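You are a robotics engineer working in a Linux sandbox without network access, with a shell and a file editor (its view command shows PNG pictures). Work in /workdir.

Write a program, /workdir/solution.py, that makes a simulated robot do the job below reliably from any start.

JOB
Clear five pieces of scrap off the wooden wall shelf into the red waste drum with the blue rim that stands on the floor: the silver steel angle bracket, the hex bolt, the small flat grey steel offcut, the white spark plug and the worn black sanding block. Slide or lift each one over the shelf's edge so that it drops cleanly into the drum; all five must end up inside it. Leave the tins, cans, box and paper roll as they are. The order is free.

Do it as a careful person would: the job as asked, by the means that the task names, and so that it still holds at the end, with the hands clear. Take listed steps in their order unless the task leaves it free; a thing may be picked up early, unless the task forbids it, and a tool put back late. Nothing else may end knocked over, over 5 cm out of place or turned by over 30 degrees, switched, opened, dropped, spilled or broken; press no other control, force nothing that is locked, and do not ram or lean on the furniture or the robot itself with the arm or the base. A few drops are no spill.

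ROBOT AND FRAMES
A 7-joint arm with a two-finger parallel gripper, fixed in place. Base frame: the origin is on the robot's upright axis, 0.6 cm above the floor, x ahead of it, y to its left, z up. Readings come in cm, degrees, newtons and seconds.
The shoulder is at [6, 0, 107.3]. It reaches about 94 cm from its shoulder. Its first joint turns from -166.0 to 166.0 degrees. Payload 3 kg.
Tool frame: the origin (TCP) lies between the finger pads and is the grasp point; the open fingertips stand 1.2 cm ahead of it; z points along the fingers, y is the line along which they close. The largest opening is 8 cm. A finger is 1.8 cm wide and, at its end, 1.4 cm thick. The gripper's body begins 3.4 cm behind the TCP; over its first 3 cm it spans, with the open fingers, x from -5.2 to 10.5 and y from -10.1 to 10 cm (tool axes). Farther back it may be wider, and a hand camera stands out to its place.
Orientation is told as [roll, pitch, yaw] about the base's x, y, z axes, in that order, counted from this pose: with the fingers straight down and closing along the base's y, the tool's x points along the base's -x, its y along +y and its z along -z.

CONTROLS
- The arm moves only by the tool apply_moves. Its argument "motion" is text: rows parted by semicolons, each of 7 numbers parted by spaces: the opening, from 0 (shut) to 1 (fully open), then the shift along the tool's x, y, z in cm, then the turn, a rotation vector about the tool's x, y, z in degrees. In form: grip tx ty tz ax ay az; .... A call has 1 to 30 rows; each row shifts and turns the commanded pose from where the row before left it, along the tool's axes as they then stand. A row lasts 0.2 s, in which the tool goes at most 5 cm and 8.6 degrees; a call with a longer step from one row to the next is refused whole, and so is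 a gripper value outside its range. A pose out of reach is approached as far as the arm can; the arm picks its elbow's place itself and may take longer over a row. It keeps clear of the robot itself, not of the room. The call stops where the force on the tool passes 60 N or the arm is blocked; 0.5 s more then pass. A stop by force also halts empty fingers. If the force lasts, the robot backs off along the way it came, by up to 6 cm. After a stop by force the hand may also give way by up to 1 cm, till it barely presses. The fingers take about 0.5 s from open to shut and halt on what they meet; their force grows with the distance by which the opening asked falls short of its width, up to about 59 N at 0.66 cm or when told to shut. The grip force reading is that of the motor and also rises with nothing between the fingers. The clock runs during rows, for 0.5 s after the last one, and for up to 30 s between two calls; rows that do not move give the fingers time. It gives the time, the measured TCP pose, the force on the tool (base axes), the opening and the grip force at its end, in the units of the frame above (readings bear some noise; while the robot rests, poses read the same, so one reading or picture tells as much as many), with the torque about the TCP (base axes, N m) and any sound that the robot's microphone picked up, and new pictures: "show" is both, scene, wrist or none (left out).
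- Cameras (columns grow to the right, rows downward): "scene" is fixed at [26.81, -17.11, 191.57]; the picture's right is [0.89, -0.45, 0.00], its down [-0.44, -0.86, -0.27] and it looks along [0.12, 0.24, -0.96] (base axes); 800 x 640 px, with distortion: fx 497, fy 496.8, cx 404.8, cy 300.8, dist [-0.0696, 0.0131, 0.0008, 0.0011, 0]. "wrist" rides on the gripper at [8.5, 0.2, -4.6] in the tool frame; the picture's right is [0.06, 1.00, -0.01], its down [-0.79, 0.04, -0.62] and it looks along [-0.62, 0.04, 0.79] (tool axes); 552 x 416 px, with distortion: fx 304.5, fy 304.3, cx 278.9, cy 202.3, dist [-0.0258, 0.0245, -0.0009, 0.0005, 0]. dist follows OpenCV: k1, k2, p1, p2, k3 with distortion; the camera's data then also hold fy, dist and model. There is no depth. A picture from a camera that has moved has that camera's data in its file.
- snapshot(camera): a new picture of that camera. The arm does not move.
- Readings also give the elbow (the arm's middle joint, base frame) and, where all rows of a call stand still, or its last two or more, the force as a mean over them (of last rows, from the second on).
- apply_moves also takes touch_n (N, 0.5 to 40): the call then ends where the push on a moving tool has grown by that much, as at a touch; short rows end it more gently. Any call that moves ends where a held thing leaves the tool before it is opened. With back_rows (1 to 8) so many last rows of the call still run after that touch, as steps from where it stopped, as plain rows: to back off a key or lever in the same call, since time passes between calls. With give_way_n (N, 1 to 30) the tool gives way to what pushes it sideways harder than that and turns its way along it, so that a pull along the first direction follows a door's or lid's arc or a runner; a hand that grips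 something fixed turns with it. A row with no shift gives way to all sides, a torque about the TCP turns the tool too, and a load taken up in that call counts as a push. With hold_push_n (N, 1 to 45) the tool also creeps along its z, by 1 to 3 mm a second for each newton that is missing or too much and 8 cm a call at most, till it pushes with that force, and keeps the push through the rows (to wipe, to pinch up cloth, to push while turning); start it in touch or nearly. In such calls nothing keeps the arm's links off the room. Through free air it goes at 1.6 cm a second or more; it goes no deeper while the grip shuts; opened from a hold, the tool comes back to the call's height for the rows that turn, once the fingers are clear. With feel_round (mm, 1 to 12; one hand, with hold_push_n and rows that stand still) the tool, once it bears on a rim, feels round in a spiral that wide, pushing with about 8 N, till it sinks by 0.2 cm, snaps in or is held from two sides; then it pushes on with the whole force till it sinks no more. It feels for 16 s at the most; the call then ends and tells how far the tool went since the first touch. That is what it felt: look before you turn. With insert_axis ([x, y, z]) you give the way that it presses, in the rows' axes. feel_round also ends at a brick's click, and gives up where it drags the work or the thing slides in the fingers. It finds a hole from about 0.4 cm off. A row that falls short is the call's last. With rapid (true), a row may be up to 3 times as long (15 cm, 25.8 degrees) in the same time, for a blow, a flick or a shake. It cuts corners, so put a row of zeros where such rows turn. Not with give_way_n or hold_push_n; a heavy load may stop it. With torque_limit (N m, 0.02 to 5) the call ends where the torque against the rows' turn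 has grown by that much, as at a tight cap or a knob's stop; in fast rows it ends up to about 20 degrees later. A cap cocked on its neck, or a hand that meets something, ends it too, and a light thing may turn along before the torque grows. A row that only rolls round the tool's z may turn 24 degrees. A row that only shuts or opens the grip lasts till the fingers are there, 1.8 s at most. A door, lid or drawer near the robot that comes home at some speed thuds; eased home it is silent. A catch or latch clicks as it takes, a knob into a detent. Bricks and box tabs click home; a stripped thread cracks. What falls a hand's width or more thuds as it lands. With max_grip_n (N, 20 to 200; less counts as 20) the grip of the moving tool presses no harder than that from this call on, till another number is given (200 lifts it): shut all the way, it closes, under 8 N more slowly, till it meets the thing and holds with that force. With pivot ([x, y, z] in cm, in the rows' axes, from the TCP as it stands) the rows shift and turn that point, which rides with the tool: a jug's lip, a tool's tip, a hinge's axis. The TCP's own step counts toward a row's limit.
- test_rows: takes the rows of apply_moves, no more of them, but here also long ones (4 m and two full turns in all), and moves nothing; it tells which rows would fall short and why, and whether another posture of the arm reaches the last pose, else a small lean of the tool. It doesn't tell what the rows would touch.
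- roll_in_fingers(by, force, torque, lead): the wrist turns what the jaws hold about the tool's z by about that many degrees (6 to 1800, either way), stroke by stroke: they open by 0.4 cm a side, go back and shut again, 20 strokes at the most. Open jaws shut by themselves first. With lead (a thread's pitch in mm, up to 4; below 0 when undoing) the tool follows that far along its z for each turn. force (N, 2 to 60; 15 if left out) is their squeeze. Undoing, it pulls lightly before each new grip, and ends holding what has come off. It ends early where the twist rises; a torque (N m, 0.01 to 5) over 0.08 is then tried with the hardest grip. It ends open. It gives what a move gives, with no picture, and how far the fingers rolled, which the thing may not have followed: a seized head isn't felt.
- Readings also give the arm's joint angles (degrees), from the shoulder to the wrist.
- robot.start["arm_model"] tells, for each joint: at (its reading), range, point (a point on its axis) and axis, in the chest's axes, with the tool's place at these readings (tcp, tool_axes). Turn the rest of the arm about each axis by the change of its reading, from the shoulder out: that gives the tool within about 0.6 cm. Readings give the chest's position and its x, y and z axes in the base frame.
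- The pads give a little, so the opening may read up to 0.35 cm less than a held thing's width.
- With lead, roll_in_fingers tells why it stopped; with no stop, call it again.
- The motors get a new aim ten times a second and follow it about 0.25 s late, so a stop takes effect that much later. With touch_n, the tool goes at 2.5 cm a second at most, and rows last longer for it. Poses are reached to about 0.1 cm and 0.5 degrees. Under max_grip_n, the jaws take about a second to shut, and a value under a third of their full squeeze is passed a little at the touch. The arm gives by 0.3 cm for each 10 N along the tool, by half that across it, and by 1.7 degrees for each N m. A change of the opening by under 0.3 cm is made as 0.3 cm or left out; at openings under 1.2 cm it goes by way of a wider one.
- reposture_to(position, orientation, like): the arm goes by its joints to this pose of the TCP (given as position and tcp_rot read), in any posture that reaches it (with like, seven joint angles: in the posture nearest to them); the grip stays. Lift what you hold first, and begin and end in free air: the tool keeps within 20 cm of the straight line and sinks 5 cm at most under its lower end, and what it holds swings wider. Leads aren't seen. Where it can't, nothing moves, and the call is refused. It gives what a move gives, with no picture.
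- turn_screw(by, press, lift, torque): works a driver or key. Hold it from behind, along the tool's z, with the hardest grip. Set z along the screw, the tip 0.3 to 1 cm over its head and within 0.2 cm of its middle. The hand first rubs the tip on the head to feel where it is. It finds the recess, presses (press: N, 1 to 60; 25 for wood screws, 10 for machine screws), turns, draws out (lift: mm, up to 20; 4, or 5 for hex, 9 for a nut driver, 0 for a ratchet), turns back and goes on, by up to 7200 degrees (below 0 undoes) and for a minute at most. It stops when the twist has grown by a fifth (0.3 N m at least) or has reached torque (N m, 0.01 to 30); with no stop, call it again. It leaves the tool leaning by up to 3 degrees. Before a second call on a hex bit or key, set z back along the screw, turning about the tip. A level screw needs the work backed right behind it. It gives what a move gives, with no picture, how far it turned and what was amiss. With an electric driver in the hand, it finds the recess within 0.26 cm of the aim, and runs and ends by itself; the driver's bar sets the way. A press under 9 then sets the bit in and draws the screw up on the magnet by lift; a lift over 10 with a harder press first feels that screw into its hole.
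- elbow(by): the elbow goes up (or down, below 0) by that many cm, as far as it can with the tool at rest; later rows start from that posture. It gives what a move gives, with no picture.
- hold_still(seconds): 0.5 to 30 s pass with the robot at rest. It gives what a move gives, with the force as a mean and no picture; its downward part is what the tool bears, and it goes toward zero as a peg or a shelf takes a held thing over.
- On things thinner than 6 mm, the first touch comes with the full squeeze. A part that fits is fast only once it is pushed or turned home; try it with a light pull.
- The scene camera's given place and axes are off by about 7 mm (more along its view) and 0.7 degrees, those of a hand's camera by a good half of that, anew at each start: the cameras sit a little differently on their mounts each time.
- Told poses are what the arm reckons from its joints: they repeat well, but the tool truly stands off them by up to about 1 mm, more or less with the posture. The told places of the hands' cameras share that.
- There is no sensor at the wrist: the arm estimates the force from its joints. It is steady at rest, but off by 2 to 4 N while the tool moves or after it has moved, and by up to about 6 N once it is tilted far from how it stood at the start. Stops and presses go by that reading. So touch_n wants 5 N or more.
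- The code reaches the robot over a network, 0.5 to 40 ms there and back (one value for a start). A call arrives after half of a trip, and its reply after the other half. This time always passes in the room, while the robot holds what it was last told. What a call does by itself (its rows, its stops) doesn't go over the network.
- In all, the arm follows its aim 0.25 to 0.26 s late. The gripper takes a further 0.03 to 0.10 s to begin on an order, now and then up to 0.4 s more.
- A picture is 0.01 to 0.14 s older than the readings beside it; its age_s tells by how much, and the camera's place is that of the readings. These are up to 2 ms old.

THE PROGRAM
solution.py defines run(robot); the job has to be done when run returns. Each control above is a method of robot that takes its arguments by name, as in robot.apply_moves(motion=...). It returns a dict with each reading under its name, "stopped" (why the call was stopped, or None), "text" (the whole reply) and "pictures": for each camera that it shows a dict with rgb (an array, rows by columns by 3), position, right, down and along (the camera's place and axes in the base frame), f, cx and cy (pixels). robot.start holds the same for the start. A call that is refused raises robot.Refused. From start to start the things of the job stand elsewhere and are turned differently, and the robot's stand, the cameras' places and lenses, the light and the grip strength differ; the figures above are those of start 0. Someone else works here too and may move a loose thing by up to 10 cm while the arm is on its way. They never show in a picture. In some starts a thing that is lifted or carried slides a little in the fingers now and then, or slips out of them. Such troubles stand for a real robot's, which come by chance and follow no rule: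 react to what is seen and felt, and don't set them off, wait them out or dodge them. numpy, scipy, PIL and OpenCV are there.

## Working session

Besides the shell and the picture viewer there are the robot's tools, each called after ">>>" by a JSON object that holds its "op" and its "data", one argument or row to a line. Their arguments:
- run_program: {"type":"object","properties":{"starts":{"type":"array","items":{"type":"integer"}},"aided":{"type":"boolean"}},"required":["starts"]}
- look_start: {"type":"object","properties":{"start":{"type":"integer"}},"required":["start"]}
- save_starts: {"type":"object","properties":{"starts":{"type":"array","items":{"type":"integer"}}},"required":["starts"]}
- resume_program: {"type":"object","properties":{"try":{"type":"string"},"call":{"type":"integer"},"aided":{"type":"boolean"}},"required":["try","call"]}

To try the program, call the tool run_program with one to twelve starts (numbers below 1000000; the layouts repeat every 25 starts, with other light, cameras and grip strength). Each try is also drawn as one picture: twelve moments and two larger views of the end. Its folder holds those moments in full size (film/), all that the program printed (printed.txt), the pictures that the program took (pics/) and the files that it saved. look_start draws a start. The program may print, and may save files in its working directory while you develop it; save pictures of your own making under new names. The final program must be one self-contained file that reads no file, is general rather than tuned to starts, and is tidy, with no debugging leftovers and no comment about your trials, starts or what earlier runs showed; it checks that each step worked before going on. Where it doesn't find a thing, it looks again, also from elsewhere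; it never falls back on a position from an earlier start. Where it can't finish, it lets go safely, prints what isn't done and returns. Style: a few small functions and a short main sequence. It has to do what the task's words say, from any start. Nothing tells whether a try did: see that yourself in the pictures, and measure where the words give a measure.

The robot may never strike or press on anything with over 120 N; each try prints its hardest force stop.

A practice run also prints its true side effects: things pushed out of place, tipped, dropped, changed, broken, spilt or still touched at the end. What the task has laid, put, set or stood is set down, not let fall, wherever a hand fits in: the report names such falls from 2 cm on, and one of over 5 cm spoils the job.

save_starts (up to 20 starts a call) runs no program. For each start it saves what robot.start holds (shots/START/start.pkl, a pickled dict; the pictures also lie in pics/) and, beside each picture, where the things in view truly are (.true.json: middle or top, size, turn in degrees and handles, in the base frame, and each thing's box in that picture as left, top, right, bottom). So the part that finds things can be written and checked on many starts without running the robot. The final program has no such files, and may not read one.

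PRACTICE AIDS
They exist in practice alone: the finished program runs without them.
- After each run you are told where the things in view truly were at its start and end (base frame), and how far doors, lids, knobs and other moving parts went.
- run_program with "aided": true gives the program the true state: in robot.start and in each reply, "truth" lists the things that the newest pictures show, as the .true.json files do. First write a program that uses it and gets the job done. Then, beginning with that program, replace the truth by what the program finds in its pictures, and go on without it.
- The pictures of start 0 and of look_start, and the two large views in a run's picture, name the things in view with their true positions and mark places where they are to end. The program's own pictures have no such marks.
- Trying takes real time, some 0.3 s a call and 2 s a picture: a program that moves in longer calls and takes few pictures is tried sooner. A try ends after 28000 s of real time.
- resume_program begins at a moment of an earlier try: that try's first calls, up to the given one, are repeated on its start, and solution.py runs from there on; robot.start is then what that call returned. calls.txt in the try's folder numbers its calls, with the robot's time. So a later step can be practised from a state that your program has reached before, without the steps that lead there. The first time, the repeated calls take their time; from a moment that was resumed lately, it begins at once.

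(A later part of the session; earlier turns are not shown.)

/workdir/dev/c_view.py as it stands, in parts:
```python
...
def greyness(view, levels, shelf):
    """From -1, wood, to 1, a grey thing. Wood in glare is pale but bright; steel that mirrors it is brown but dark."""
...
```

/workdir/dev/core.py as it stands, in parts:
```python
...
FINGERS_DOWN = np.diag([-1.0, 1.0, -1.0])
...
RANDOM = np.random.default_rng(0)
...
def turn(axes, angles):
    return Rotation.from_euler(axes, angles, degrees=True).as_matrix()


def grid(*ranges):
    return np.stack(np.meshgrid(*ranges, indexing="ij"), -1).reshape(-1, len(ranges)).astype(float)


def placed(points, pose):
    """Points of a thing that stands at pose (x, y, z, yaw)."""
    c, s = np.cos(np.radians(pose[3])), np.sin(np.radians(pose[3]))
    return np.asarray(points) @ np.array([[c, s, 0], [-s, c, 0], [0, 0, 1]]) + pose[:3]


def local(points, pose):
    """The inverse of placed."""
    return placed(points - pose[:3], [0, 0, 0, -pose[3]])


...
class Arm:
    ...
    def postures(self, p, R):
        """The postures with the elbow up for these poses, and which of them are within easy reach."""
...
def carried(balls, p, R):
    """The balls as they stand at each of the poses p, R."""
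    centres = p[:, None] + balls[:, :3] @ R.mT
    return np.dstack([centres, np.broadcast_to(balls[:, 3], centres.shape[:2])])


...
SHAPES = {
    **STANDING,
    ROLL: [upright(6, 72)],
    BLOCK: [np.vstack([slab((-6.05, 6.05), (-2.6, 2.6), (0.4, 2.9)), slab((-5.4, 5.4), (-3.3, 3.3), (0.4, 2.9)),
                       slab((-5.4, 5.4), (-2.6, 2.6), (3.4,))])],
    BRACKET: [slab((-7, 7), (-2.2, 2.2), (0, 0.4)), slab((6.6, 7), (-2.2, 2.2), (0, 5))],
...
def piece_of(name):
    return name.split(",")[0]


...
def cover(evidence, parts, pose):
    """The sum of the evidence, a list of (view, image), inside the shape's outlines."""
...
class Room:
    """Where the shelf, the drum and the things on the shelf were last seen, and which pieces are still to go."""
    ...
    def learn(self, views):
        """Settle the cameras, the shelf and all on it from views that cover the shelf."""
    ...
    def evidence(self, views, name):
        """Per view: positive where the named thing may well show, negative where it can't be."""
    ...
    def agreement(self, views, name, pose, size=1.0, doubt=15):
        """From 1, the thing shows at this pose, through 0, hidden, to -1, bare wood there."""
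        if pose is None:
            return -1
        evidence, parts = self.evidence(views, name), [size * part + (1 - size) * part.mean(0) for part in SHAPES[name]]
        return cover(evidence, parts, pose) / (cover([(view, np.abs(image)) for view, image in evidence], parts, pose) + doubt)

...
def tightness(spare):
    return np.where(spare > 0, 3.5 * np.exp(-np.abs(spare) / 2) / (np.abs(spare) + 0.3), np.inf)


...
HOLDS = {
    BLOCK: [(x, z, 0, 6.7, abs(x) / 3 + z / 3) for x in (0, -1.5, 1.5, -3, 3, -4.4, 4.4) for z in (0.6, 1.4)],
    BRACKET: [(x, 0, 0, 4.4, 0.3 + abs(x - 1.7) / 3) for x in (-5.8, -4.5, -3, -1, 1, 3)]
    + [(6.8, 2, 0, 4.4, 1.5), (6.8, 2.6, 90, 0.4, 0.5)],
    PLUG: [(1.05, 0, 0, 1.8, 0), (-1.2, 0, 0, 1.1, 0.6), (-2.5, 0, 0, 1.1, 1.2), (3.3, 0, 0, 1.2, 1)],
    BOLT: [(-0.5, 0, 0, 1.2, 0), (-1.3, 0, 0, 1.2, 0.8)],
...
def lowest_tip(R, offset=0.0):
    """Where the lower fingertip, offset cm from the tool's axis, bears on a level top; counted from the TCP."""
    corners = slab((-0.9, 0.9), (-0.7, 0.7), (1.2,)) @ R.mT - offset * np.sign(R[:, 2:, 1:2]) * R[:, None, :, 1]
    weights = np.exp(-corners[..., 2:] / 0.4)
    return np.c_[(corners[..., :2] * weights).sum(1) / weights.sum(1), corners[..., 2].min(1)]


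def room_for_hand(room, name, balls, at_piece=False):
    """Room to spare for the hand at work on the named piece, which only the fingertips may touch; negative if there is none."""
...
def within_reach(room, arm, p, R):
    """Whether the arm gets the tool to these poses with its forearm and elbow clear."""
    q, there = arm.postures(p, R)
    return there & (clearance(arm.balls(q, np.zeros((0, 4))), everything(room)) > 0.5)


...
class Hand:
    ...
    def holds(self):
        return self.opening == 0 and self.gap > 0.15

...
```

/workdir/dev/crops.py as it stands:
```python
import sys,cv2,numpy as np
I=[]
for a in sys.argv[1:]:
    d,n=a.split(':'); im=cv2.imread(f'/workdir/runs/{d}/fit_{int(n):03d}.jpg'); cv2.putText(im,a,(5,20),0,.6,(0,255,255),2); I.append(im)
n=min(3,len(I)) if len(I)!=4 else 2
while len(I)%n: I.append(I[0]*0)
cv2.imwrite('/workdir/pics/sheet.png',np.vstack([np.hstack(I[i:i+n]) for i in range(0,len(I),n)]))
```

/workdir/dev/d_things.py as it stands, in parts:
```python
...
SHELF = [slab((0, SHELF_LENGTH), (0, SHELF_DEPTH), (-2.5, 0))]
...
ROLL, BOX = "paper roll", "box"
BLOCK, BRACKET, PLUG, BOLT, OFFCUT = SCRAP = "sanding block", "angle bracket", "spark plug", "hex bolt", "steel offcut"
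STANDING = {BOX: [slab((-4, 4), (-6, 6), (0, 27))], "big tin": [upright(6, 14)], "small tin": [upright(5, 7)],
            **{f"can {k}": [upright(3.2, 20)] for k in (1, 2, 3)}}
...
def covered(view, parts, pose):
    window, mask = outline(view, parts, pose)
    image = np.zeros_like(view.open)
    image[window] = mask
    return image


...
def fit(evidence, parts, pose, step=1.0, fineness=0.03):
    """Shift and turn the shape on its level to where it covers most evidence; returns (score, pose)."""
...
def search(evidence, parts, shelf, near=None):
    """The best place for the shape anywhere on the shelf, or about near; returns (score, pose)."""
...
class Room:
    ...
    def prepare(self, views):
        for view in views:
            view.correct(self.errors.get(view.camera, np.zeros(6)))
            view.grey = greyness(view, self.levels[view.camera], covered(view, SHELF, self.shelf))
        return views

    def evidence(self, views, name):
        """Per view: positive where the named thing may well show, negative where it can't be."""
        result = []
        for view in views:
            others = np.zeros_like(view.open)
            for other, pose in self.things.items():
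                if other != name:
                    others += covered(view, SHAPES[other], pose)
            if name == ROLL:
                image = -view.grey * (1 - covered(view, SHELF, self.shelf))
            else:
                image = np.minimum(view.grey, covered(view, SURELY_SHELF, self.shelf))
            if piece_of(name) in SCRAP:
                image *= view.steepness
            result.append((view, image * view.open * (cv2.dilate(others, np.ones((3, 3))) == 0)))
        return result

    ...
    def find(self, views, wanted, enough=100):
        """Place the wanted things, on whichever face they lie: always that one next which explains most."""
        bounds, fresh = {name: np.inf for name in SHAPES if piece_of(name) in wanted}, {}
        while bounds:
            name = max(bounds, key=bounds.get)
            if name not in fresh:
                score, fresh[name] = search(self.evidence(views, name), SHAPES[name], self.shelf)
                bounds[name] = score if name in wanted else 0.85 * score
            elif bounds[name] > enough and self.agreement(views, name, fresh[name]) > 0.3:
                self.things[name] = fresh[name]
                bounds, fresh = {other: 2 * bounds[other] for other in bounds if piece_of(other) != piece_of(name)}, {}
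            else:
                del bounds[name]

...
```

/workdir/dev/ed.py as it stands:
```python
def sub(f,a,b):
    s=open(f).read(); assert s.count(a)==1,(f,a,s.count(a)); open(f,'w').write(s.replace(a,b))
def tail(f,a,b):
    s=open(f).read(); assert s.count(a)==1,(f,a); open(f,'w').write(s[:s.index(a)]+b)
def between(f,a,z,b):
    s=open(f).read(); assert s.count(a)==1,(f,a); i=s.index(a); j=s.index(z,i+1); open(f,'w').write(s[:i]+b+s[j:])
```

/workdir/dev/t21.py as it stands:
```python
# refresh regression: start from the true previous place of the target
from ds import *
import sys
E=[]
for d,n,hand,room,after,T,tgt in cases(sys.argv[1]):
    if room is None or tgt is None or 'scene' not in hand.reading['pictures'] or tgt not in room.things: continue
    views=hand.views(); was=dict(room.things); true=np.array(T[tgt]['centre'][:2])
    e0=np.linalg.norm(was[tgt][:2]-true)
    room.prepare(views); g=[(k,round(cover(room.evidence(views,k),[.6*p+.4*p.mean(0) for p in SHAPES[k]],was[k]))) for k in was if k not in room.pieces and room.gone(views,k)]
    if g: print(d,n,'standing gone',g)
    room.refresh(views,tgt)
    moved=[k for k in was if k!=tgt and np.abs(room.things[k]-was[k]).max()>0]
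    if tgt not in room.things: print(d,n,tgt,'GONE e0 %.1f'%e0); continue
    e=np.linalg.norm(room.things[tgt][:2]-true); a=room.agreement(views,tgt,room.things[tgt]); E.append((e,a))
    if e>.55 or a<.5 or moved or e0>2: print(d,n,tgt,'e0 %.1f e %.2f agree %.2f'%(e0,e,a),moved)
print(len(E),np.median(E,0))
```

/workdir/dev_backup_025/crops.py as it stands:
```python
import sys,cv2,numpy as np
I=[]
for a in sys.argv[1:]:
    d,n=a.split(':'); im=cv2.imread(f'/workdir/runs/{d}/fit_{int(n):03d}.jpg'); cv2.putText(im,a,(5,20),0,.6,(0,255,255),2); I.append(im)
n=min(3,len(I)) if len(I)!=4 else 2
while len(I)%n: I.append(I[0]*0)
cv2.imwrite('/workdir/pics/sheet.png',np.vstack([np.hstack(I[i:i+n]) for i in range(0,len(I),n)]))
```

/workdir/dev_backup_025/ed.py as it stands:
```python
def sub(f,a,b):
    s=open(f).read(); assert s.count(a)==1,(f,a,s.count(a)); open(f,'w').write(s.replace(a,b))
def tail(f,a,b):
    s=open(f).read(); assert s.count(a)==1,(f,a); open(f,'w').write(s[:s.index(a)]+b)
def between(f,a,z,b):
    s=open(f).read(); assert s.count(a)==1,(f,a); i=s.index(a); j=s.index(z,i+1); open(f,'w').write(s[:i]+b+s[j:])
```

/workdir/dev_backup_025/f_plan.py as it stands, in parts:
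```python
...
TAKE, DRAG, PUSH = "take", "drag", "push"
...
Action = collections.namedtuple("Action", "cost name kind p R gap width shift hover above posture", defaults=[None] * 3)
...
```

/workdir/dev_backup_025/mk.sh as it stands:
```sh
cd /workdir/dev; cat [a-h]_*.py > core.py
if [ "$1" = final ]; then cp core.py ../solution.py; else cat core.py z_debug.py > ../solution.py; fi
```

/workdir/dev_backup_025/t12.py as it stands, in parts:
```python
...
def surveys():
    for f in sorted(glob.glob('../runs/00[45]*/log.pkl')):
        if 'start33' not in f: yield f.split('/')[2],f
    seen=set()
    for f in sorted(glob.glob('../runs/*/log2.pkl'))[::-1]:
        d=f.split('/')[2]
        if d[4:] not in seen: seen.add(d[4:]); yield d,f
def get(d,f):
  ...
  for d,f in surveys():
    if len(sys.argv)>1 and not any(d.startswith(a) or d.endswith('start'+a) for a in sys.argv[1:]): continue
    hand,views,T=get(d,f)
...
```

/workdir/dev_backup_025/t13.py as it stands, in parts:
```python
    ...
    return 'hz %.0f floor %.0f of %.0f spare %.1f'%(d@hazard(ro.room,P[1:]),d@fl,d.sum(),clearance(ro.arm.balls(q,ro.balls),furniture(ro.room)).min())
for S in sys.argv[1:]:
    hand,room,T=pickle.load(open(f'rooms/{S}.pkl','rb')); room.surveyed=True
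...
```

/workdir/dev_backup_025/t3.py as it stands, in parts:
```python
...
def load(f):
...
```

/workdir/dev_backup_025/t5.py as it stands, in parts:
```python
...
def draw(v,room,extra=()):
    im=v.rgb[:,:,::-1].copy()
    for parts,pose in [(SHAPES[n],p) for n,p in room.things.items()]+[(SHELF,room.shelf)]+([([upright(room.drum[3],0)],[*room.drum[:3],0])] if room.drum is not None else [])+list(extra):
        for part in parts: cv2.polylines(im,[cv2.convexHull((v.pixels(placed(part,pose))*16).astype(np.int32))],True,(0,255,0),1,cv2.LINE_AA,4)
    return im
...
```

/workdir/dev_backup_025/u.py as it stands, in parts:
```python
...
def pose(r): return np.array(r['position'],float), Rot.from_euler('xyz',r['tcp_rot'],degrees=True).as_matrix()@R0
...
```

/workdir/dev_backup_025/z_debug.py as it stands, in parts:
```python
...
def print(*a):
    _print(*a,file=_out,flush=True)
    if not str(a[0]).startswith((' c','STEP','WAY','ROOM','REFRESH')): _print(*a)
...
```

```bash
cd /workdir/dev && python - <<'E'
from ed import *
sub('d_things.py','greyness(view, self.levels[view.camera], covered(view, SHELF, self.shelf))','greyness(view, self.levels[view.camera], self.shelf)')
E
export OMP_NUM_THREADS=1 OPENBLAS_NUM_THREADS=1; sh mk.sh; (timeout 560 python t12.py 1 2 3 4 5 6 7 8 9 > o1.txt 2>&1 &  timeout 560 python t12.py 0 10 11 12 13 14 15 16 17 25 37 > o2.txt 2>&1; wait); cat o1.txt o2.txt | cut -c1-260
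```

```text
004_start3 t36  drum [0.  0.2 1.5 0.8] n=12 | agree 
004_start6 t34  drum [0.1 0.1 1.7 0.9] n=12 | agree 
005_start1 t41 tin 0.5 3 1.0 drum [-0.1  0.2  1.4  0.9] n=12 | agree 
005_start4 t43  drum [0.2 0.1 1.6 0.8] n=12 | agree 
005_start7 t36 3 0.7 drum [ 0.1 -0.1  1.3  1. ] n=12 | agree 
025_start7 t44 box 6.0/-84 3 11.3 2 0.6 drum [-0.1 -0.2  1.1  1.1] n=12 | agree 
025_start4 t53  drum [0.  0.1 1.2 0.9] n=12 | agree 
025_start2 t48  drum [0.3 0.2 1.3 0.7] n=12 | agree 
024_start9 t49  drum [0.2 0.1 1.8 0.9] n=12 | agree 
024_start6 t45  drum [0.  0.2 1.8 0.8] n=12 | agree 
024_start1 t51 3 0.9 drum [-0.1  0.2  1.5  0.9] n=12 | agree 
023_start8 t48  drum [-0.  -0.1  1.1  1.1] n=12 | agree 
004_start3 t36  drum [0.  0.2 1.5 0.8] n=12 | agree 
004_start6 t35  drum [0.1 0.1 1.7 0.9] n=12 | agree 
005_start1 t41 tin 0.5 3 1.0 drum [-0.1  0.2  1.4  0.9] n=12 | agree 
005_start10 t42  drum [-0.  -0.2  1.6  0.9] n=12 | agree 
005_start11 t40 3 0.9 drum [ 0.3 -0.   0.9  1. ] n=12 | agree 
005_start13 t37 3 0.7 drum [-0.2  0.   0.4  1. ] n=12 | agree an 3 0.49
005_start14 t41  drum [-0.   0.1  1.   0.9] n=12 | agree 
005_start15 t42 brac 0.6/-0 tin 0.6 tin 0.5 3 0.7 1 0.5 roll 0.7 drum [0.5 0.4 2.2 0.7] n=12 | agree 
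005_start17 t42 3 0.6 drum [ 0.2 -0.   1.3  0.9] n=12 | agree 
005_start25 t39 3 0.6 drum [0.2 0.5 1.6 0.7] n=12 | agree 
005_start37 t44 offc 28.1/66 bloc 56.7/-76 3 0.8 tin 23.7 3 23.5 drum [-0.   0.1  1.1  0.9] n=12 | agree  tin 0.32
005_start4 t41  drum [0.2 0.1 1.6 0.8] n=12 | agree 
005_start7 t35 3 0.7 drum [ 0.1 -0.1  1.3  1. ] n=12 | agree 
```

```bash
cd /workdir/dev && cat t5.py; grep ROOM ../runs/025_start7/debug.txt; cat > t23.py <<'E'
from t12 import *
import core
d,f=[(d,f) for d,f in surveys() if d==sys.argv[1]][0]
hand,views,T=get(d,f)
_f=Room.find
def find(s,vs,wanted,*a):
    _f(s,vs,wanted,*a); print(len(wanted),[(n,local(p[:3],s.shelf)[:2].round().tolist(),round(cover(s.evidence(vs,n),SHAPES[n],p)),round(s.agreement(vs,n,p),2)) for n,p in s.things.items() if piece_of(n) in wanted])
Room.find=find
room=Room(None); room.learn(views)
print({n:local(np.array(t['centre']),room.shelf)[:2].round().tolist() for n,t in T.items() if 'centre' in t})
W=[v for v in views if v.camera=='wrist'][:6]
I=[np.hstack([draw(v,room),cv2.cvtColor((v.grey*127+128).astype(np.uint8),cv2.COLOR_GRAY2BGR)]) for v in W]
cv2.imwrite('../pics/sheet.png',cv2.resize(np.hstack([np.vstack(I[:3]),np.vstack(I[3:])]),None,fx=.7,fy=.7,interpolation=cv2.INTER_AREA))
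E
export OMP_NUM_THREADS=1 OPENBLAS_NUM_THREADS=1; python t23.py 025_start7 & sleep 12; python t23.py 005_start37 > o1.txt; wait; cat o1.txt
```

```text
from t3 import *
import sys
NM={'steel bracket':BRACKET,'hex bolt':BOLT,'steel offcut':OFFCUT,'spark plug':PLUG,'sanding block':BLOCK,'seam sealer tin':'big tin','stone chip tin':'small tin','abrasive discs box':BOX,'masking paper roll':ROLL}
def draw(v,room,extra=()):
    im=v.rgb[:,:,::-1].copy()
    for parts,pose in [(SHAPES[n],p) for n,p in room.things.items()]+[(SHELF,room.shelf)]+([([upright(room.drum[3],0)],[*room.drum[:3],0])] if room.drum is not None else [])+list(extra):
        for part in parts: cv2.polylines(im,[cv2.convexHull((v.pixels(placed(part,pose))*16).astype(np.int32))],True,(0,255,0),1,cv2.LINE_AA,4)
    return im
def compare(room,T):
    o=[]
    for n,t in T.items():
        if n.endswith('can'): m=min((k for k in room.things if k.startswith('can')),key=lambda k:np.linalg.norm(room.things[k][:2]-t['centre'][:2]))
        elif n in NM: m=NM[n]
        else: continue
        if m not in room.things: o.append(m+' MISSING'); continue
        p=room.things[m]
        if np.linalg.norm(p[:2]-t['centre'][:2])>.45: o.append('%s %.1f'%(m.split()[-1][:4],np.linalg.norm(p[:2]-t['centre'][:2]))+('/%.0f'%((p[3]-t['yaw']+90)%180-90) if m in(BOX,BLOCK,BRACKET,OFFCUT) else ''))
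    d=T['waste drum']
    return ' '.join(o)+' drum '+str(None if room.drum is None else (room.drum-[*d['centre'][:2],d['foot_top_z'][1],d['size'][1]/2]).round(1))+' n=%d'%len(room.things)
if __name__=='__main__':
  np.set_printoptions(suppress=True,linewidth=200)
  for f in sorted(glob.glob('../runs/00[45]*/log.pkl')):
    if 'start33' in f: continue
    L,arm,views,shelf,T,lv=load(f); t=time.time(); room=Room(views,shelf); t=time.time()-t
    print(f[17:-8],'t%.0f'%t,compare(room,T),'\n    agree',' '.join('%s %.2f'%(n[-4:],a) for n,p in room.things.items() if (a:=room.agreement(views,n,p))<.8))
    pickle.dump((arm,room,views,T),open('room_%s.pkl'%f[17:-8],'wb'))
ROOM t50 [ 42.73  73.98  91.97 -83.34] drum (array([122.82, -16.89, -35.19]), np.float64(18.2)) {'big tin': (63.5, 8.6), 'box': (89.5, 24.3), 'can 1': (51.1, 17.5), 'small tin': (23.3, 16.9), 'can 2': (77.5, 28.6), 'can 3': (99.1, 21.3), 'paper roll': (120.2, 25.4), 'angle bracket': (124.8, 9.4), 'sanding block': (29.9, 2.4), 'hex bolt': (97.6, 5.6), 'spark plug': (77.0, 12.6), 'steel offcut': (109.1, 15.3)}
8 [('big tin', [63.0, 9.0], 51697, 0.92), ('box', [94.0, 22.0], 19294, 0.7), ('can 1', [51.0, 18.0], 15924, 0.95), ('small tin', [23.0, 17.0], 15159, 0.97), ('angle bracket', [125.0, 9.0], 8340, 0.98), ('sanding block', [30.0, 3.0], 7172, 0.99), ('can 2', [78.0, 29.0], 4259, 0.87), ('can 3', [88.0, 21.0], 3267, 0.87)]
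1 [('paper roll', [120.0, 25.0], 113027, 1.0)]
1 [('box', [95.0, 22.0], 21821, 0.69)]
1 [('big tin', [63.0, 9.0], 51702, 0.92)]
1 [('small tin', [23.0, 17.0], 15159, 0.97)]
1 [('can 1', [51.0, 18.0], 15952, 0.95)]
1 [('can 2', [78.0, 29.0], 4455, 0.89)]
1 [('can 3', [88.0, 21.0], 6832, 0.93)]
5 [('angle bracket', [125.0, 9.0], 8332, 0.98), ('sanding block', [30.0, 3.0], 7172, 0.99), ('hex bolt', [98.0, 6.0], 979, 0.88), ('spark plug', [77.0, 12.0], 974, 0.92), ('steel offcut', [109.0, 15.0], 654, 0.7)]
{'steel bracket': [125.0, 9.0], 'waste drum': [123.0, -17.0], 'hex bolt': [98.0, 6.0], 'steel offcut': [109.0, 15.0], 'spark plug': [77.0, 12.0], 'sanding block': [30.0, 2.0], 'seam sealer tin': [64.0, 9.0], 'abrasive discs box': [90.0, 24.0], 'primer can': [99.0, 21.0], 'cavity wax can': [78.0, 28.0], 'zinc spray can': [51.0, 18.0], 'combination spanner': [45.0, 30.0], 'masking tape roll': [70.0, 29.0], 'stone chip tin': [24.0, 17.0], 'masking paper roll': [120.0, 25.0]}
8 [('big tin', [67.0, 13.0], 22947, 0.88), ('box', [89.0, 19.0], 22555, 0.99), ('small tin', [48.0, 7.0], 9216, 0.35), ('can 1', [50.0, 17.0], 6952, 0.94), ('can 2', [29.0, 19.0], 6231, 0.74), ('can 3', [76.0, 23.0], 5164, 0.92), ('angle bracket', [123.0, 9.0], 2438, 0.88), ('sanding block', [98.0, 31.0], 769, 0.84)]
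1 [('paper roll', [124.0, 26.0], 48442, 1.0)]
1 [('box', [89.0, 19.0], 22568, 0.99)]
1 [('big tin', [67.0, 13.0], 22960, 0.88)]
1 [('small tin', [48.0, 7.0], 9275, 0.35)]
1 [('can 1', [50.0, 17.0], 7066, 0.94)]
1 [('can 2', [29.0, 19.0], 6255, 0.74)]
1 [('can 3', [76.0, 23.0], 5177, 0.92)]
5 [('angle bracket', [123.0, 9.0], 2438, 0.88), ('spark plug', [77.0, 4.0], 986, 0.91), ('sanding block', [98.0, 31.0], 774, 0.84), ('hex bolt', [97.0, 7.0], 640, 0.85), ('steel offcut', [41.0, 8.0], 527, 0.9)]
{'steel bracket': [123.0, 9.0], 'waste drum': [110.0, -30.0], 'hex bolt': [97.0, 7.0], 'steel offcut': [69.0, 3.0], 'spark plug': [77.0, 4.0], 'sanding block': [47.0, 7.0], 'zinc spray can': [50.0, 17.0], 'seam sealer tin': [67.0, 13.0], 'combination spanner': [56.0, 30.0], 'cavity wax can': [76.0, 22.0], 'stone chip tin': [28.0, 20.0], 'abrasive discs box': [89.0, 19.0], 'masking tape roll': [70.0, 29.0], 'primer can': [99.0, 28.0], 'masking paper roll': [124.0, 26.0]}
```

View /workdir/pics/sheet.png

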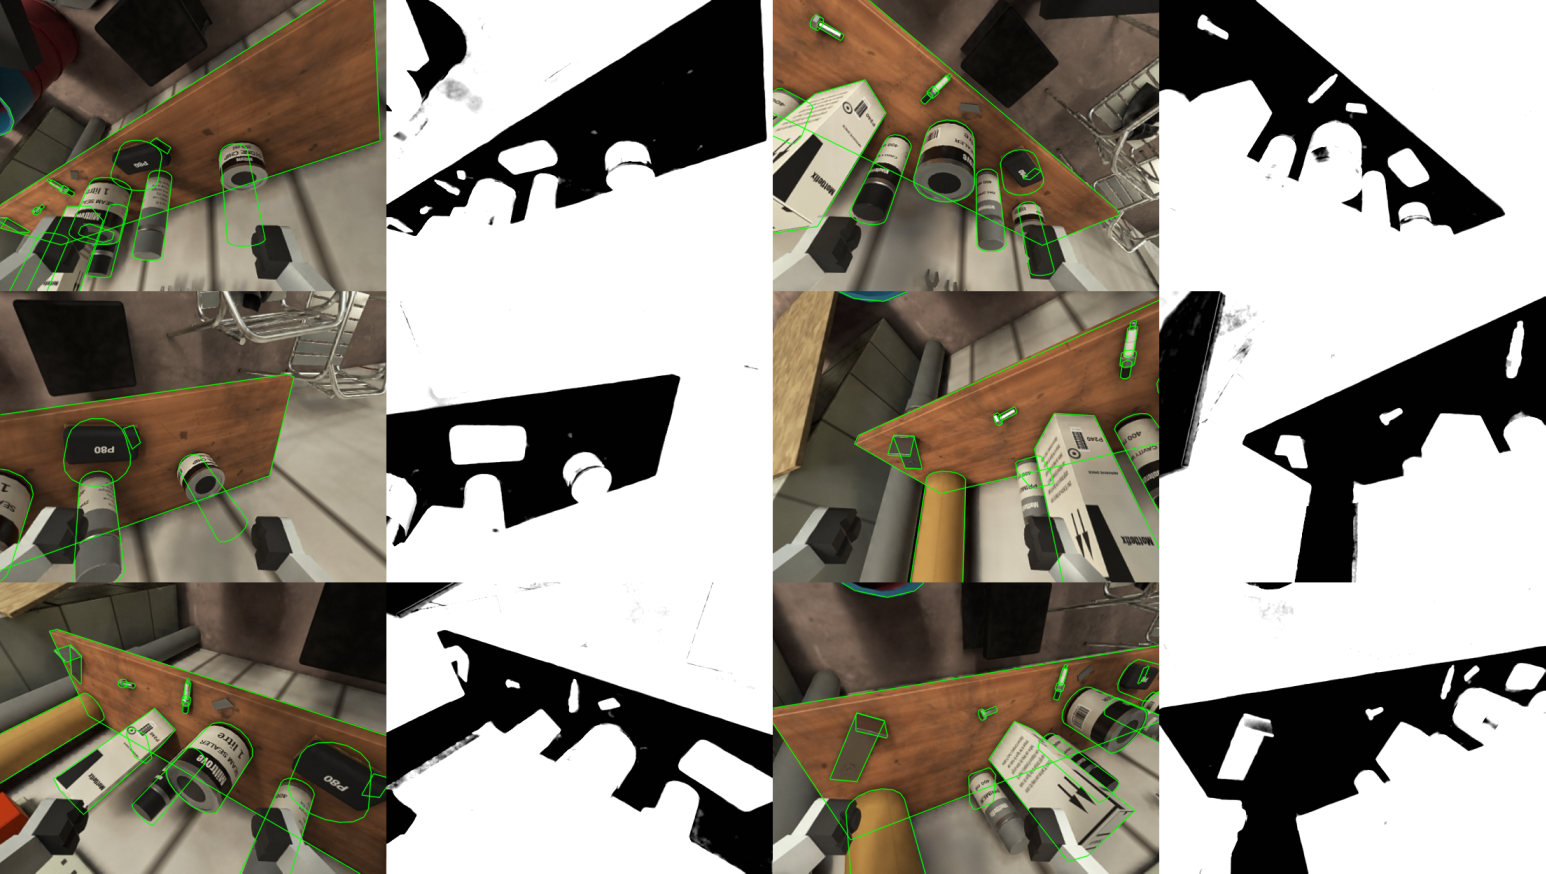

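```bash
cd /workdir/dev && python - <<'E'
from ed import *
sub('d_things.py','''            if piece_of(name) in SCRAP:
                image *= view.steepness''','''            if piece_of(name) in SHINY:
                image *= view.steepness''')
sub('d_things.py','''STANDING = {BOX''','''SHINY = BRACKET, PLUG, BOLT, OFFCUT
STANDING = {BOX''')
sub('d_things.py','''                score, fresh[name] = search(self.evidence(views, name), SHAPES[name], self.shelf)
''','''                strictness = 1.5 if piece_of(name) in SHINY else 3
                evidence = [(view, np.minimum(image, strictness * image)) for view, image in self.evidence(views, name)]
                score, fresh[name] = search(evidence, SHAPES[name], self.shelf)
''')
sub('t12.py',"    if len(sys.argv)>1 and not any(d.startswith(a) or d.endswith('start'+a) for a in sys.argv[1:]): continue","    if sys.argv[1] in 'AB':\n        K=locals().get('K',0)+1\n        if K%2!='AB'.index(sys.argv[1]): continue\n    elif not any(d==a or d.endswith('start'+a) for a in sys.argv[1:]): continue")
E
export OMP_NUM_THREADS=1 OPENBLAS_NUM_THREADS=1; sh mk.sh; (python t12.py A > o1.txt 2>&1 &  python t12.py B > o2.txt 2>&1; wait); cat o1.txt o2.txt | cut -c1-200
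```

```text
Still running in the background as job /tmp/bash_jobs.1000/22e3302d726a (pid 5919).
```

```bash
cd /workdir/dev; cat o1.txt o2.txt | sed 's/drum.*n=/n=/' | cut -c1-200
```

```text
004_start6 t35 3 0.7 n=12 | agree 
005_start10 t39  n=12 | agree 
005_start13 t33 1 22.7 n=11 | agree 
005_start15 t36 brac 0.6/0 tin 0.6 tin 0.5 3 0.9 1 0.5 roll 0.6 n=12 | agree 
005_start25 t34 3 0.8 n=12 | agree 
005_start4 t33  n=12 | agree 
025_start7 t44 3 0.8 n=12 | agree 
025_start2 t46  n=12 | agree 
025_start16 t50 2 0.6 3 0.6 n=12 | agree 
025_start13 t42 1 22.7 n=11 | agree 
024_start9 t44  n=12 | agree 
024_start14 t45  n=12 | agree 
024_start10 t49  n=12 | agree 
024_start0 t44 3 0.8 2 0.5 n=12 | agree 
023_start5 t36 tin 0.5 3 1.0 tin 0.5 2 0.7 n=12 | agree 
004_start3 t35  n=12 | agree 
005_start1 t36 tin 0.6 3 1.2 n=12 | agree 
005_start11 t34 3 1.1 n=12 | agree 
005_start14 t35  n=12 | agree 
005_start17 t35 3 1.2 n=12 | agree 
005_start37 t34 2 1.2 3 0.6 n=12 | agree 
005_start7 t31 3 0.9 n=12 | agree 
025_start4 t41  n=12 | agree 
025_start17 t47 brac 1.4/0 3 0.8 n=12 | agree 
025_start15 t45 brac 0.6/-0 tin 0.5 box 0.5/-0 3 0.8 tin 0.5 n=12 | agree 
025_start11 t44 3 1.1 2 0.5 1 0.5 n=12 | agree 
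024_start6 t44 3 0.5 n=12 | agree 
024_start12 t46 3 0.5 n=12 | agree 
024_start1 t44 3 1.1 n=12 | agree 
023_start8 t38  n=12 | agree 
023_start3 t37  n=12 | agree 
```

```bash
cd /workdir/dev; python - <<'E'
import json,glob,collections,numpy as np
S=collections.defaultdict(list)
for f in glob.glob('../shots/*/pics/*scene.true.json'):
    j=json.load(open(f)); j=j if isinstance(j,list) else j.get('things') or j
    for t in j:
        if 'size' in t: S[t['name']].append(t['size'])
for k,v in S.items(): print(k,len(v),np.min(v,0),np.max(v,0))
E
python t23.py 025_start13
```

```text
steel bracket 100 [14.   4.4  5. ] [14.   4.4  5. ]
waste drum 100 [34.4 33.5 53.7] [40.  39.  62.7]
hex bolt 100 [1.9 2.3 3.8] [2.2 2.6 4.3]
steel offcut 100 [4.6 1.8 0.3] [5.3 2.1 0.3]
spark plug 100 [1.9 1.6 8.3] [1.9 1.6 8.3]
sanding block 100 [12.4  6.8  3.4] [12.4  6.8  3.4]
zinc spray can 39 [ 6.4  6.4 20. ] [ 6.4  6.4 20. ]
seam sealer tin 64 [12. 12. 14.] [12. 12. 14.]
combination spanner 131 [19.6  2.7  0.6] [25.8  3.8  0.7]
cavity wax can 46 [ 6.4  6.4 20. ] [ 6.4  6.4 20. ]
stone chip tin 8 [10. 10.  7.] [10. 10.  7.]
abrasive discs box 49 [ 8. 12. 27.] [ 8. 12. 27.]
primer can 35 [ 6.4  6.4 20. ] [ 6.4  6.4 20. ]
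masking tape roll 14 [11.2 10.7  2. ] [12.  11.4  2. ]
masking paper roll 7 [12. 12. 72.] [12. 12. 72.]
drive belt 4 [14.  13.3  1. ] [14.  13.3  1. ]
rubber seal 2 [8.  7.6 0.3] [8.  7.6 0.3]
8 [('box', [85.0, 18.0], 50975, 1.0), ('big tin', [68.0, 15.0], 42510, 0.93), ('sanding block', [40.0, 8.0], 17398, 0.97), ('can 1', [99.0, 20.0], 15965, 0.95), ('small tin', [21.0, 18.0], 13771, 0.94), ('can 2', [52.0, 22.0], 13325, 0.91), ('angle bracket', [123.0, 11.0], 6695, 0.95)]
1 [('paper roll', [121.0, 26.0], 31975, 0.98)]
1 [('box', [85.0, 18.0], 50976, 1.0)]
1 [('big tin', [68.0, 15.0], 42497, 0.93)]
1 [('small tin', [21.0, 18.0], 13771, 0.94)]
1 [('can 1', [99.0, 20.0], 15900, 0.95)]
1 [('can 2', [52.0, 22.0], 13331, 0.91)]
1 []
5 [('sanding block', [40.0, 8.0], 17393, 0.97), ('angle bracket', [123.0, 11.0], 6686, 0.95), ('spark plug', [77.0, 4.0], 1950, 0.95), ('hex bolt', [98.0, 6.0], 1110, 0.94), ('steel offcut', [108.0, 22.0], 731, 0.92)]
{'steel bracket': [123.0, 11.0], 'waste drum': [104.0, -39.0], 'hex bolt': [99.0, 6.0], 'steel offcut': [108.0, 22.0], 'spark plug': [77.0, 4.0], 'sanding block': [41.0, 8.0], 'seam sealer tin': [68.0, 15.0], 'abrasive discs box': [85.0, 18.0], 'zinc spray can': [52.0, 22.0], 'combination spanner': [45.0, 30.0], 'cavity wax can': [79.0, 29.0], 'primer can': [99.0, 20.0], 'masking tape roll': [70.0, 29.0], 'drive belt': [53.0, 29.0], 'stone chip tin': [21.0, 18.0], 'masking paper roll': [122.0, 26.0], 'rubber seal': [104.0, 29.0]}
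```

View /workdir/pics/sheet.png

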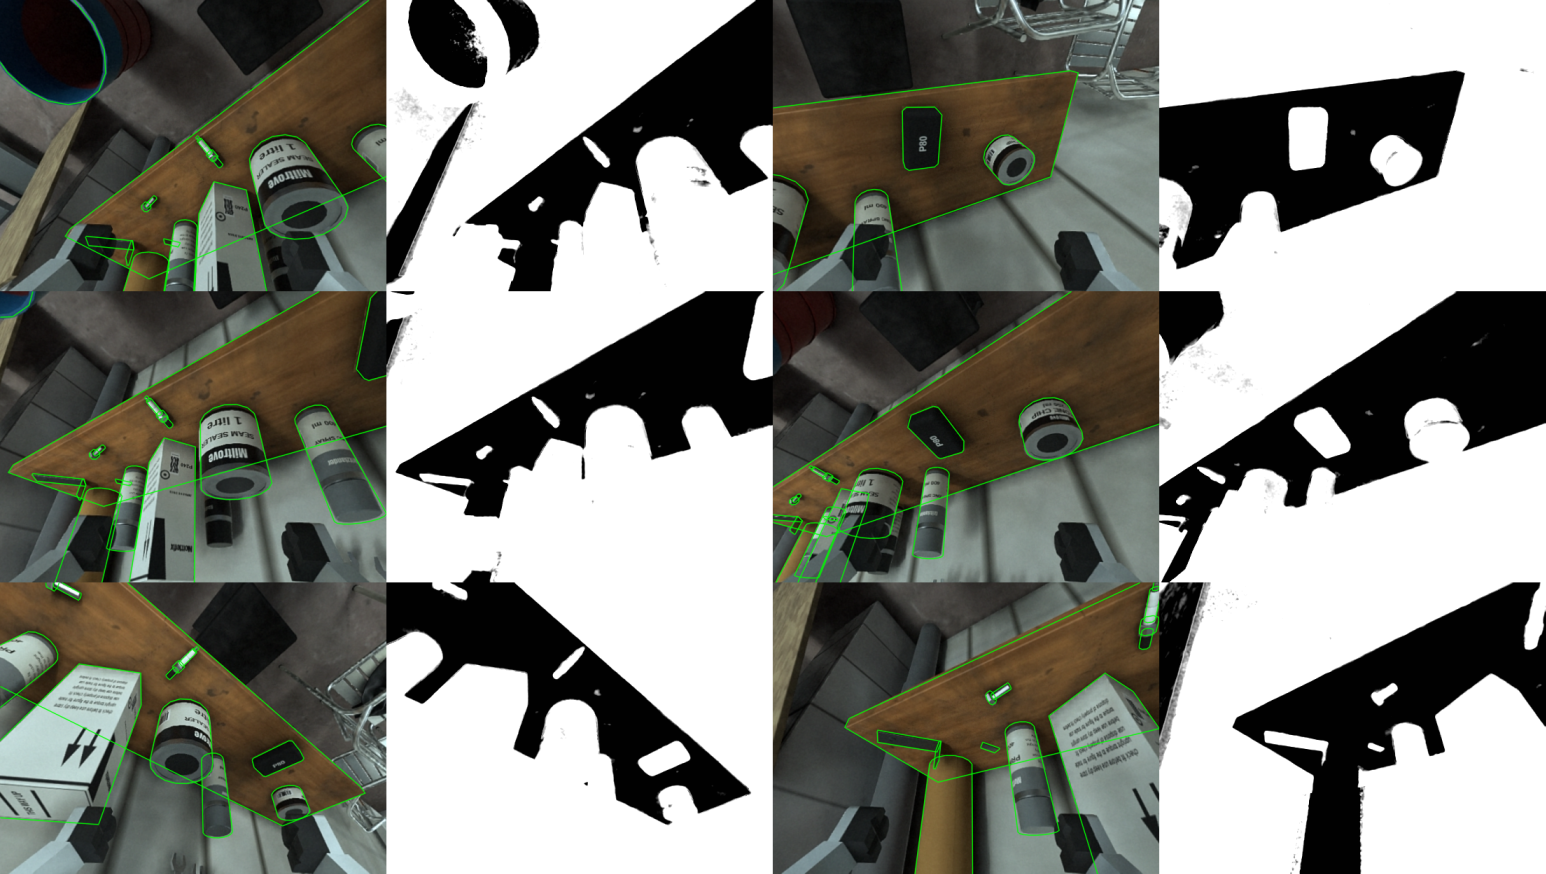

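```bash
cd /workdir/dev && python - <<'E'
from ed import *
sub('d_things.py','''                self.things[name] = fresh[name]
''','''                self.things[name] = fit(self.evidence(views, name), SHAPES[name], fresh[name], 0.5, 0.1)[1]
''')
E
export OMP_NUM_THREADS=1 OPENBLAS_NUM_THREADS=1; sh mk.sh; (timeout 500 python t14.py 17 16 2 12 0 > o1.txt 2>&1 &  (python t12.py 025_start15 025_start17; python t13.py 15; grep "STEP\|ROOM" ../runs/025_start15/debug.txt) > o2.txt 2>&1; wait); cat o1.txt o2.txt | cut -c1-400; cat ../shots/15/pics/*scene.true.json | head -c 600
```

```text
005_start17 [(34, 'steel offcut', 0.64, [117.0, 8.0]), 364, (16, 'hex bolt', 0.34, [69.0, 7.0]), 678]
025_start2 [(-1, ''), 373, (-1, ''), 853]
025_start17 [(12, 'spark plug', 0.42, [119.0, 9.0]), 492, (39, 'steel offcut', 0.55, [67.0, 8.0]), 833]
025_start16 [(80, 'sanding block, on its side', 0.68, [55.0, 33.0]), 563, (36, 'hex bolt', 0.48, [73.0, 34.0]), 804]
024_start12 [(13, 'angle bracket, on its end', 0.45, [59.0, 22.0]), 691, (-1, ''), 1232]
024_start0 [(-1, ''), 553, (-1, ''), 733]
025_start17 t47 brac 1.4/0 3 0.5 drum [ 0.2 -0.   1.5  0.8] n=12 | agree 
025_start15 t43 brac 0.6/-0 tin 0.5 3 0.7 tin 0.5 drum [0.5 0.2 1.8 0.7] n=12 | agree 
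== start 15 drum [ 90.82 -35.78 -36.15] 18.9
sanding block  at [41.9  11.18] n=664 take 0.5 carry 5 z -17 t=2.2 hz 41 floor 22 of 124 spare 2.8
angle bracket  at [109.28  21.05] n=26  | slides 0 None
spark plug     at [76.91  3.84] n=350 take 1.0 carry 2 z -17 t=1.1 hz 26 floor 23 of 61 spare 4.3
steel offcut   at [89.42 12.33] n=36 take 2.6 carry 4 z -17 t=1.7 hz 27 floor 22 of 66 spare 2.9
hex bolt       at [98.72  7.51] n=102 take 0.6 carry 4 z -17 t=1.7 hz 28 floor 22 of 64 spare 1.9
ROOM t64 [ -1.03  63.37  92.17 -41.79] drum (array([ 90.83, -35.74, -36.3 ]), np.float64(18.9)) {'big tin': (61.4, 11.9), 'box': (84.6, 23.0), 'small tin': (24.7, 17.3), 'can 1': (98.1, 23.0), 'can 2': (57.4, 23.6), 'can 3': (73.1, 27.7), 'paper roll': (123.5, 22.5), 'sanding block': (41.9, 11.2), 'angle bracket': (109.3, 21.1), 'spark plug': (76.9, 3.7), 'steel offcut': (89.4, 12.4), 'hex bolt': 
STEP t0.3 take sanding block cost 0.5 at [0.  0.  1.8] z [0. 0.] cam -98 gap 8.0 spare 2.7 
STEP t0.3 take sanding block cost 0.5 at [0.  0.  1.8] z [0. 0.] cam -98 gap 8.0 spare 2.8 
STEP t0.2 take hex bolt cost 0.6 at [-0.5  0.   1.2] z [0. 0.] cam -175 gap 3.0 spare 1.9 
STEP t0.2 take hex bolt cost 0.7 at [-0.5  0.   1.2] z [0. 0.] cam -173 gap 3.0 spare 1.8 
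STEP t0.1 take spark plug cost 0.9 at [-1.2  0.   1.3] z [0.01 0.12] cam -96 gap 2.9 spare 2.7 
STEP t0.1 take spark plug cost 1.0 at [-1.2 -0.   1.3] z [0.02 0.12] cam -97 gap 2.9 spare 2.5 
STEP t0.1 take steel offcut cost 2.7 at [-0.2 -0.   1.4] z [-0.19  0.3 ] cam -57 gap 4.8 spare 1.7 
STEP t0.1 take steel offcut cost 2.5 at [-0.2 -0.   1.4] z [-0.19  0.3 ] cam -58 gap 4.8 spare 2.1 
STEP t1.6 drag angle bracket cost 10.9 at [1.8 4.7 2.1] z [0.28 0.25] cam -131 gap 8.0 spare 0.2 SHIFT [-3.42 -9.4 ]
STEP none t1.5
{"time_s": 0.0, "things": [{"name": "steel bracket", "centre": [94.0, 6.0, 94.9], "size": [14.0, 4.4, 5.0], "yaw": -174.0, "tilt": 0, "foot_top_z": [92.4, 97.4], "box": [201, 440, 255, 528]}, {"name": "waste drum", "centre": [42.4, -24.0, 27.3], "size": [37.3, 36.3, 53.7], "yaw": -145.0, "tilt": 0, "foot_top_z": [0.4, 54.2], "box": [174, 124, 345, 300]}, {"name": "hex bolt", "centre": [77.4, 3.0, 93.3], "size": [2.0, 2.4, 3.9], "yaw": -35.0, "tilt": 98, "foot_top_z": [92.0, 94.6], "box": [238, 380, 263, 400]}, {"name": "steel offcut", "centre": [73.6, 12.8, 92.6], "size": [5.2, 2.1, 0.3], "yaw
```

```bash
cd /workdir/dev && cat > t24.py <<'E'
from t13 import *
E
sed -i 's/^for S in sys.argv\[1:\]:/for S in sys.argv[1:] if __name__=="__main__" else []:/' t13.py
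cat >> t24.py <<'E'
hand,room,T=pickle.load(open('rooms/15.pkl','rb')); room.surveyed=True; arm=hand.arm; name=BRACKET; pose=room.things[name]; print(pose)
for x,z,across,width,c in HOLDS[name]:
    N=8000; A=RANDOM.uniform([-30,-35,-35],[30,80,35],(N,3)); flip=RANDOM.choice([0,180],N)
    R=turn('xyz',np.c_[A[:,:2],pose[3]+across+A[:,2]+flip])@FINGERS_DOWN
    p=placed([x,0,z],pose)-lowest_tip(R)*[.5,.5,1]
    spare=room_for_hand(room,name,carried(arm.hand(width+2.4),p,R),True); q,there=arm.postures(p,R); ok=within_reach(room,arm,p,R)
    k=np.flatnonzero(ok&(spare>0)); cost=tightness(spare)+np.abs(A[:,0])/10+np.abs(A[:,2])/15+(A[:,1]/35)**2; k=k[np.argsort(cost[k])][:4]
    print(x,z,across,'free',(spare>0).sum(),'reach',ok.sum(),'both',(ok&(spare>0)).sum())
    for i in k: print('    ',A[i].round(),flip[i],'spare %.1f cost %.1f'%(spare[i],cost[i]),q[i].round())
print(arm.range)
E
python t24.py; ls ../runs/025_start15/fit* | tail -1; python crops.py 025_start15:$(ls ../runs/025_start15/fit* | tail -1 | sed 's/.*fit_\([0-9]*\).jpg/\1/')
```

```text
[ 94.49   6.33  92.13 185.66]
-5.8 0 0 free 0 reach 0 both 0
-4.5 0 0 free 0 reach 0 both 0
-3 0 0 free 0 reach 137 both 0
-1 0 0 free 36 reach 322 both 0
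1 0 0 free 88 reach 533 both 1
     [ 24. -17. -29.] 180 spare 0.0 cost 16.1 [ 0. 65.  4. 44. 15. 47. 13.]
3 0 0 free 44 reach 877 both 0
6.8 2 0 free 655 reach 1748 both 186
     [  2. -25.  30.] 180 spare 2.0 cost 3.3 [ -1.  48.   4.  70.  19.  44. -46.]
     [  2. -17.  31.] 180 spare 1.4 cost 3.4 [  1.  52.   2.  59.  11.  56. -40.]
     [  4. -17.  35.] 180 spare 2.2 cost 3.4 [  0.  55.   2.  55.  14.  61. -46.]
     [ -3. -23.  30.] 180 spare 1.7 cost 3.5 [  1.  47.   3.  71.  13.  41. -41.]
6.8 2.6 90 free 1437 reach 1683 both 752
     [ -8. -15.   2.] 180 spare 2.0 cost 1.7 [  -0.   61.    2.   41.   15.   73. -100.]
     [ -4. -20.  -9.] 180 spare 2.3 cost 1.8 [ -1.  61.   2.  41.  19.  73. -91.]
     [ -9. -24.   4.] 180 spare 2.8 cost 1.9 [  -3.   63.    3.   39.   24.   75. -105.]
     [-11. -26.  -1.] 180 spare 3.2 cost 1.9 [  -3.   56.    3.   52.   27.   65. -103.]
[[-164.  164.]
 [ -99.   99.]
 [-164.  164.]
 [   6.  174.]
 [-164.  164.]
 [ -33.  179.]
 [-209.  119.]]
../runs/025_start15/fit_104.jpg
```

View /workdir/pics/sheet.png

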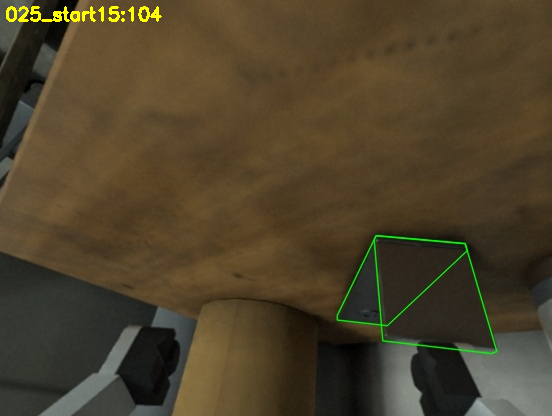

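```bash
cd /workdir/dev && python - <<'E'
from ed import *
between('f_plan.py','            index, flip, lean = grid(','            found += [Action(cost[k], name, TAKE','''            trials = grid(range(len(holds)), (0, 180), np.arange(-35, 57, 7), (0, -9, 9, -18, 18))
            index, flip, lean, tilt = trials[np.abs(trials[:, 3]) * (gap + 3) / 100 <= holds[trials[:, 0].astype(int), 1]].T
            x, z, _, _, cost = holds[index.astype(int)].T
            R = turn("xyz", np.c_[tilt, lean, pose[3] + across + skew + flip]) @ FINGERS_DOWN
            p = placed(np.c_[x, 0 * x, z], pose) - lowest_tip(R) * [0.5, 0.5, 1]
            spare = room_for_hand(room, name, carried(arm.hand(gap), p, R), at_piece=True)
            cost = cost + abs(skew) / 15 + np.abs(tilt) / 9 + (lean / 35) ** 2 + tightness(spare)
''')
E
sh mk.sh; python t13.py 15 13 3 | cut -c1-200
```

```text
== start 15 drum [ 90.82 -35.78 -36.15] 18.9
sanding block  at [41.9  11.18] n=1390 take 0.5 carry 5 z -17 t=2.4 hz 41 floor 22 of 124 spare 2.8
angle bracket  at [109.28  21.05] n=100 take 2.2 carry 5 z -14 t=2.7 hz 31 floor 23 of 84 spare 0.5
spark plug     at [76.91  3.84] n=350 take 1.0 carry 2 z -17 t=1.3 hz 26 floor 23 of 65 spare 4.3
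steel offcut   at [89.42 12.33] n=36 take 2.6 carry 4 z -17 t=2.0 hz 26 floor 22 of 64 spare 2.8
hex bolt       at [98.72  7.51] n=102 take 0.6 carry 4 z -17 t=1.8 hz 30 floor 23 of 75 spare 1.9
== start 13 drum [103.71 -38.86 -29.16] 17.2
sanding block  at [40.39  8.38] n=1438 take 0.2 carry 5 z -17 t=1.8 hz 56 floor 32 of 123 spare 0.5
angle bracket  at [123.01  10.75] n=297 take 2.1 carry 4 z -14 t=1.8 hz 42 floor 36 of 68 spare 2.6
spark plug     at [77.27  3.81] n=198 take 0.7 carry 3 z -14 t=1.1 hz 42 floor 37 of 66 spare 4.8
hex bolt       at [98.45  6.1 ] n=64 take 1.8 carry 3 z -14 t=1.3 hz 33 floor 27 of 57 spare 2.1
steel offcut   at [107.92  22.26] n=0  | slides 4 drag 22.5 8
== start 3 drum [110.27 -30.   -32.47] 17.9
sanding block  at [37.87 27.42] n=18 take 4.5 carry 7 z -14 t=3.3 hz 47 floor 19 of 150 spare -0.0 | slides 4716 drag 6.3 0
angle bracket  at [109.79  17.15] n=87 take 3.0 carry 4 z -11 t=1.8 hz 24 floor 16 of 63 spare 2.0
spark plug     at [77.21 12.27] n=15 take 4.2 carry 3 z -14 t=1.3 hz 25 floor 17 of 75 spare 3.9 | slides 6157 drag 4.1 8
steel offcut   at [102.59  17.  ] n=42 take 2.0 carry 4 z -17 t=1.8 hz 23 floor 16 of 66 spare 0.6
hex bolt       at [97.45  5.97] n=120 take 0.1 carry 2 z -14 t=1.1 hz 22 floor 16 of 62 spare 3.8
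```

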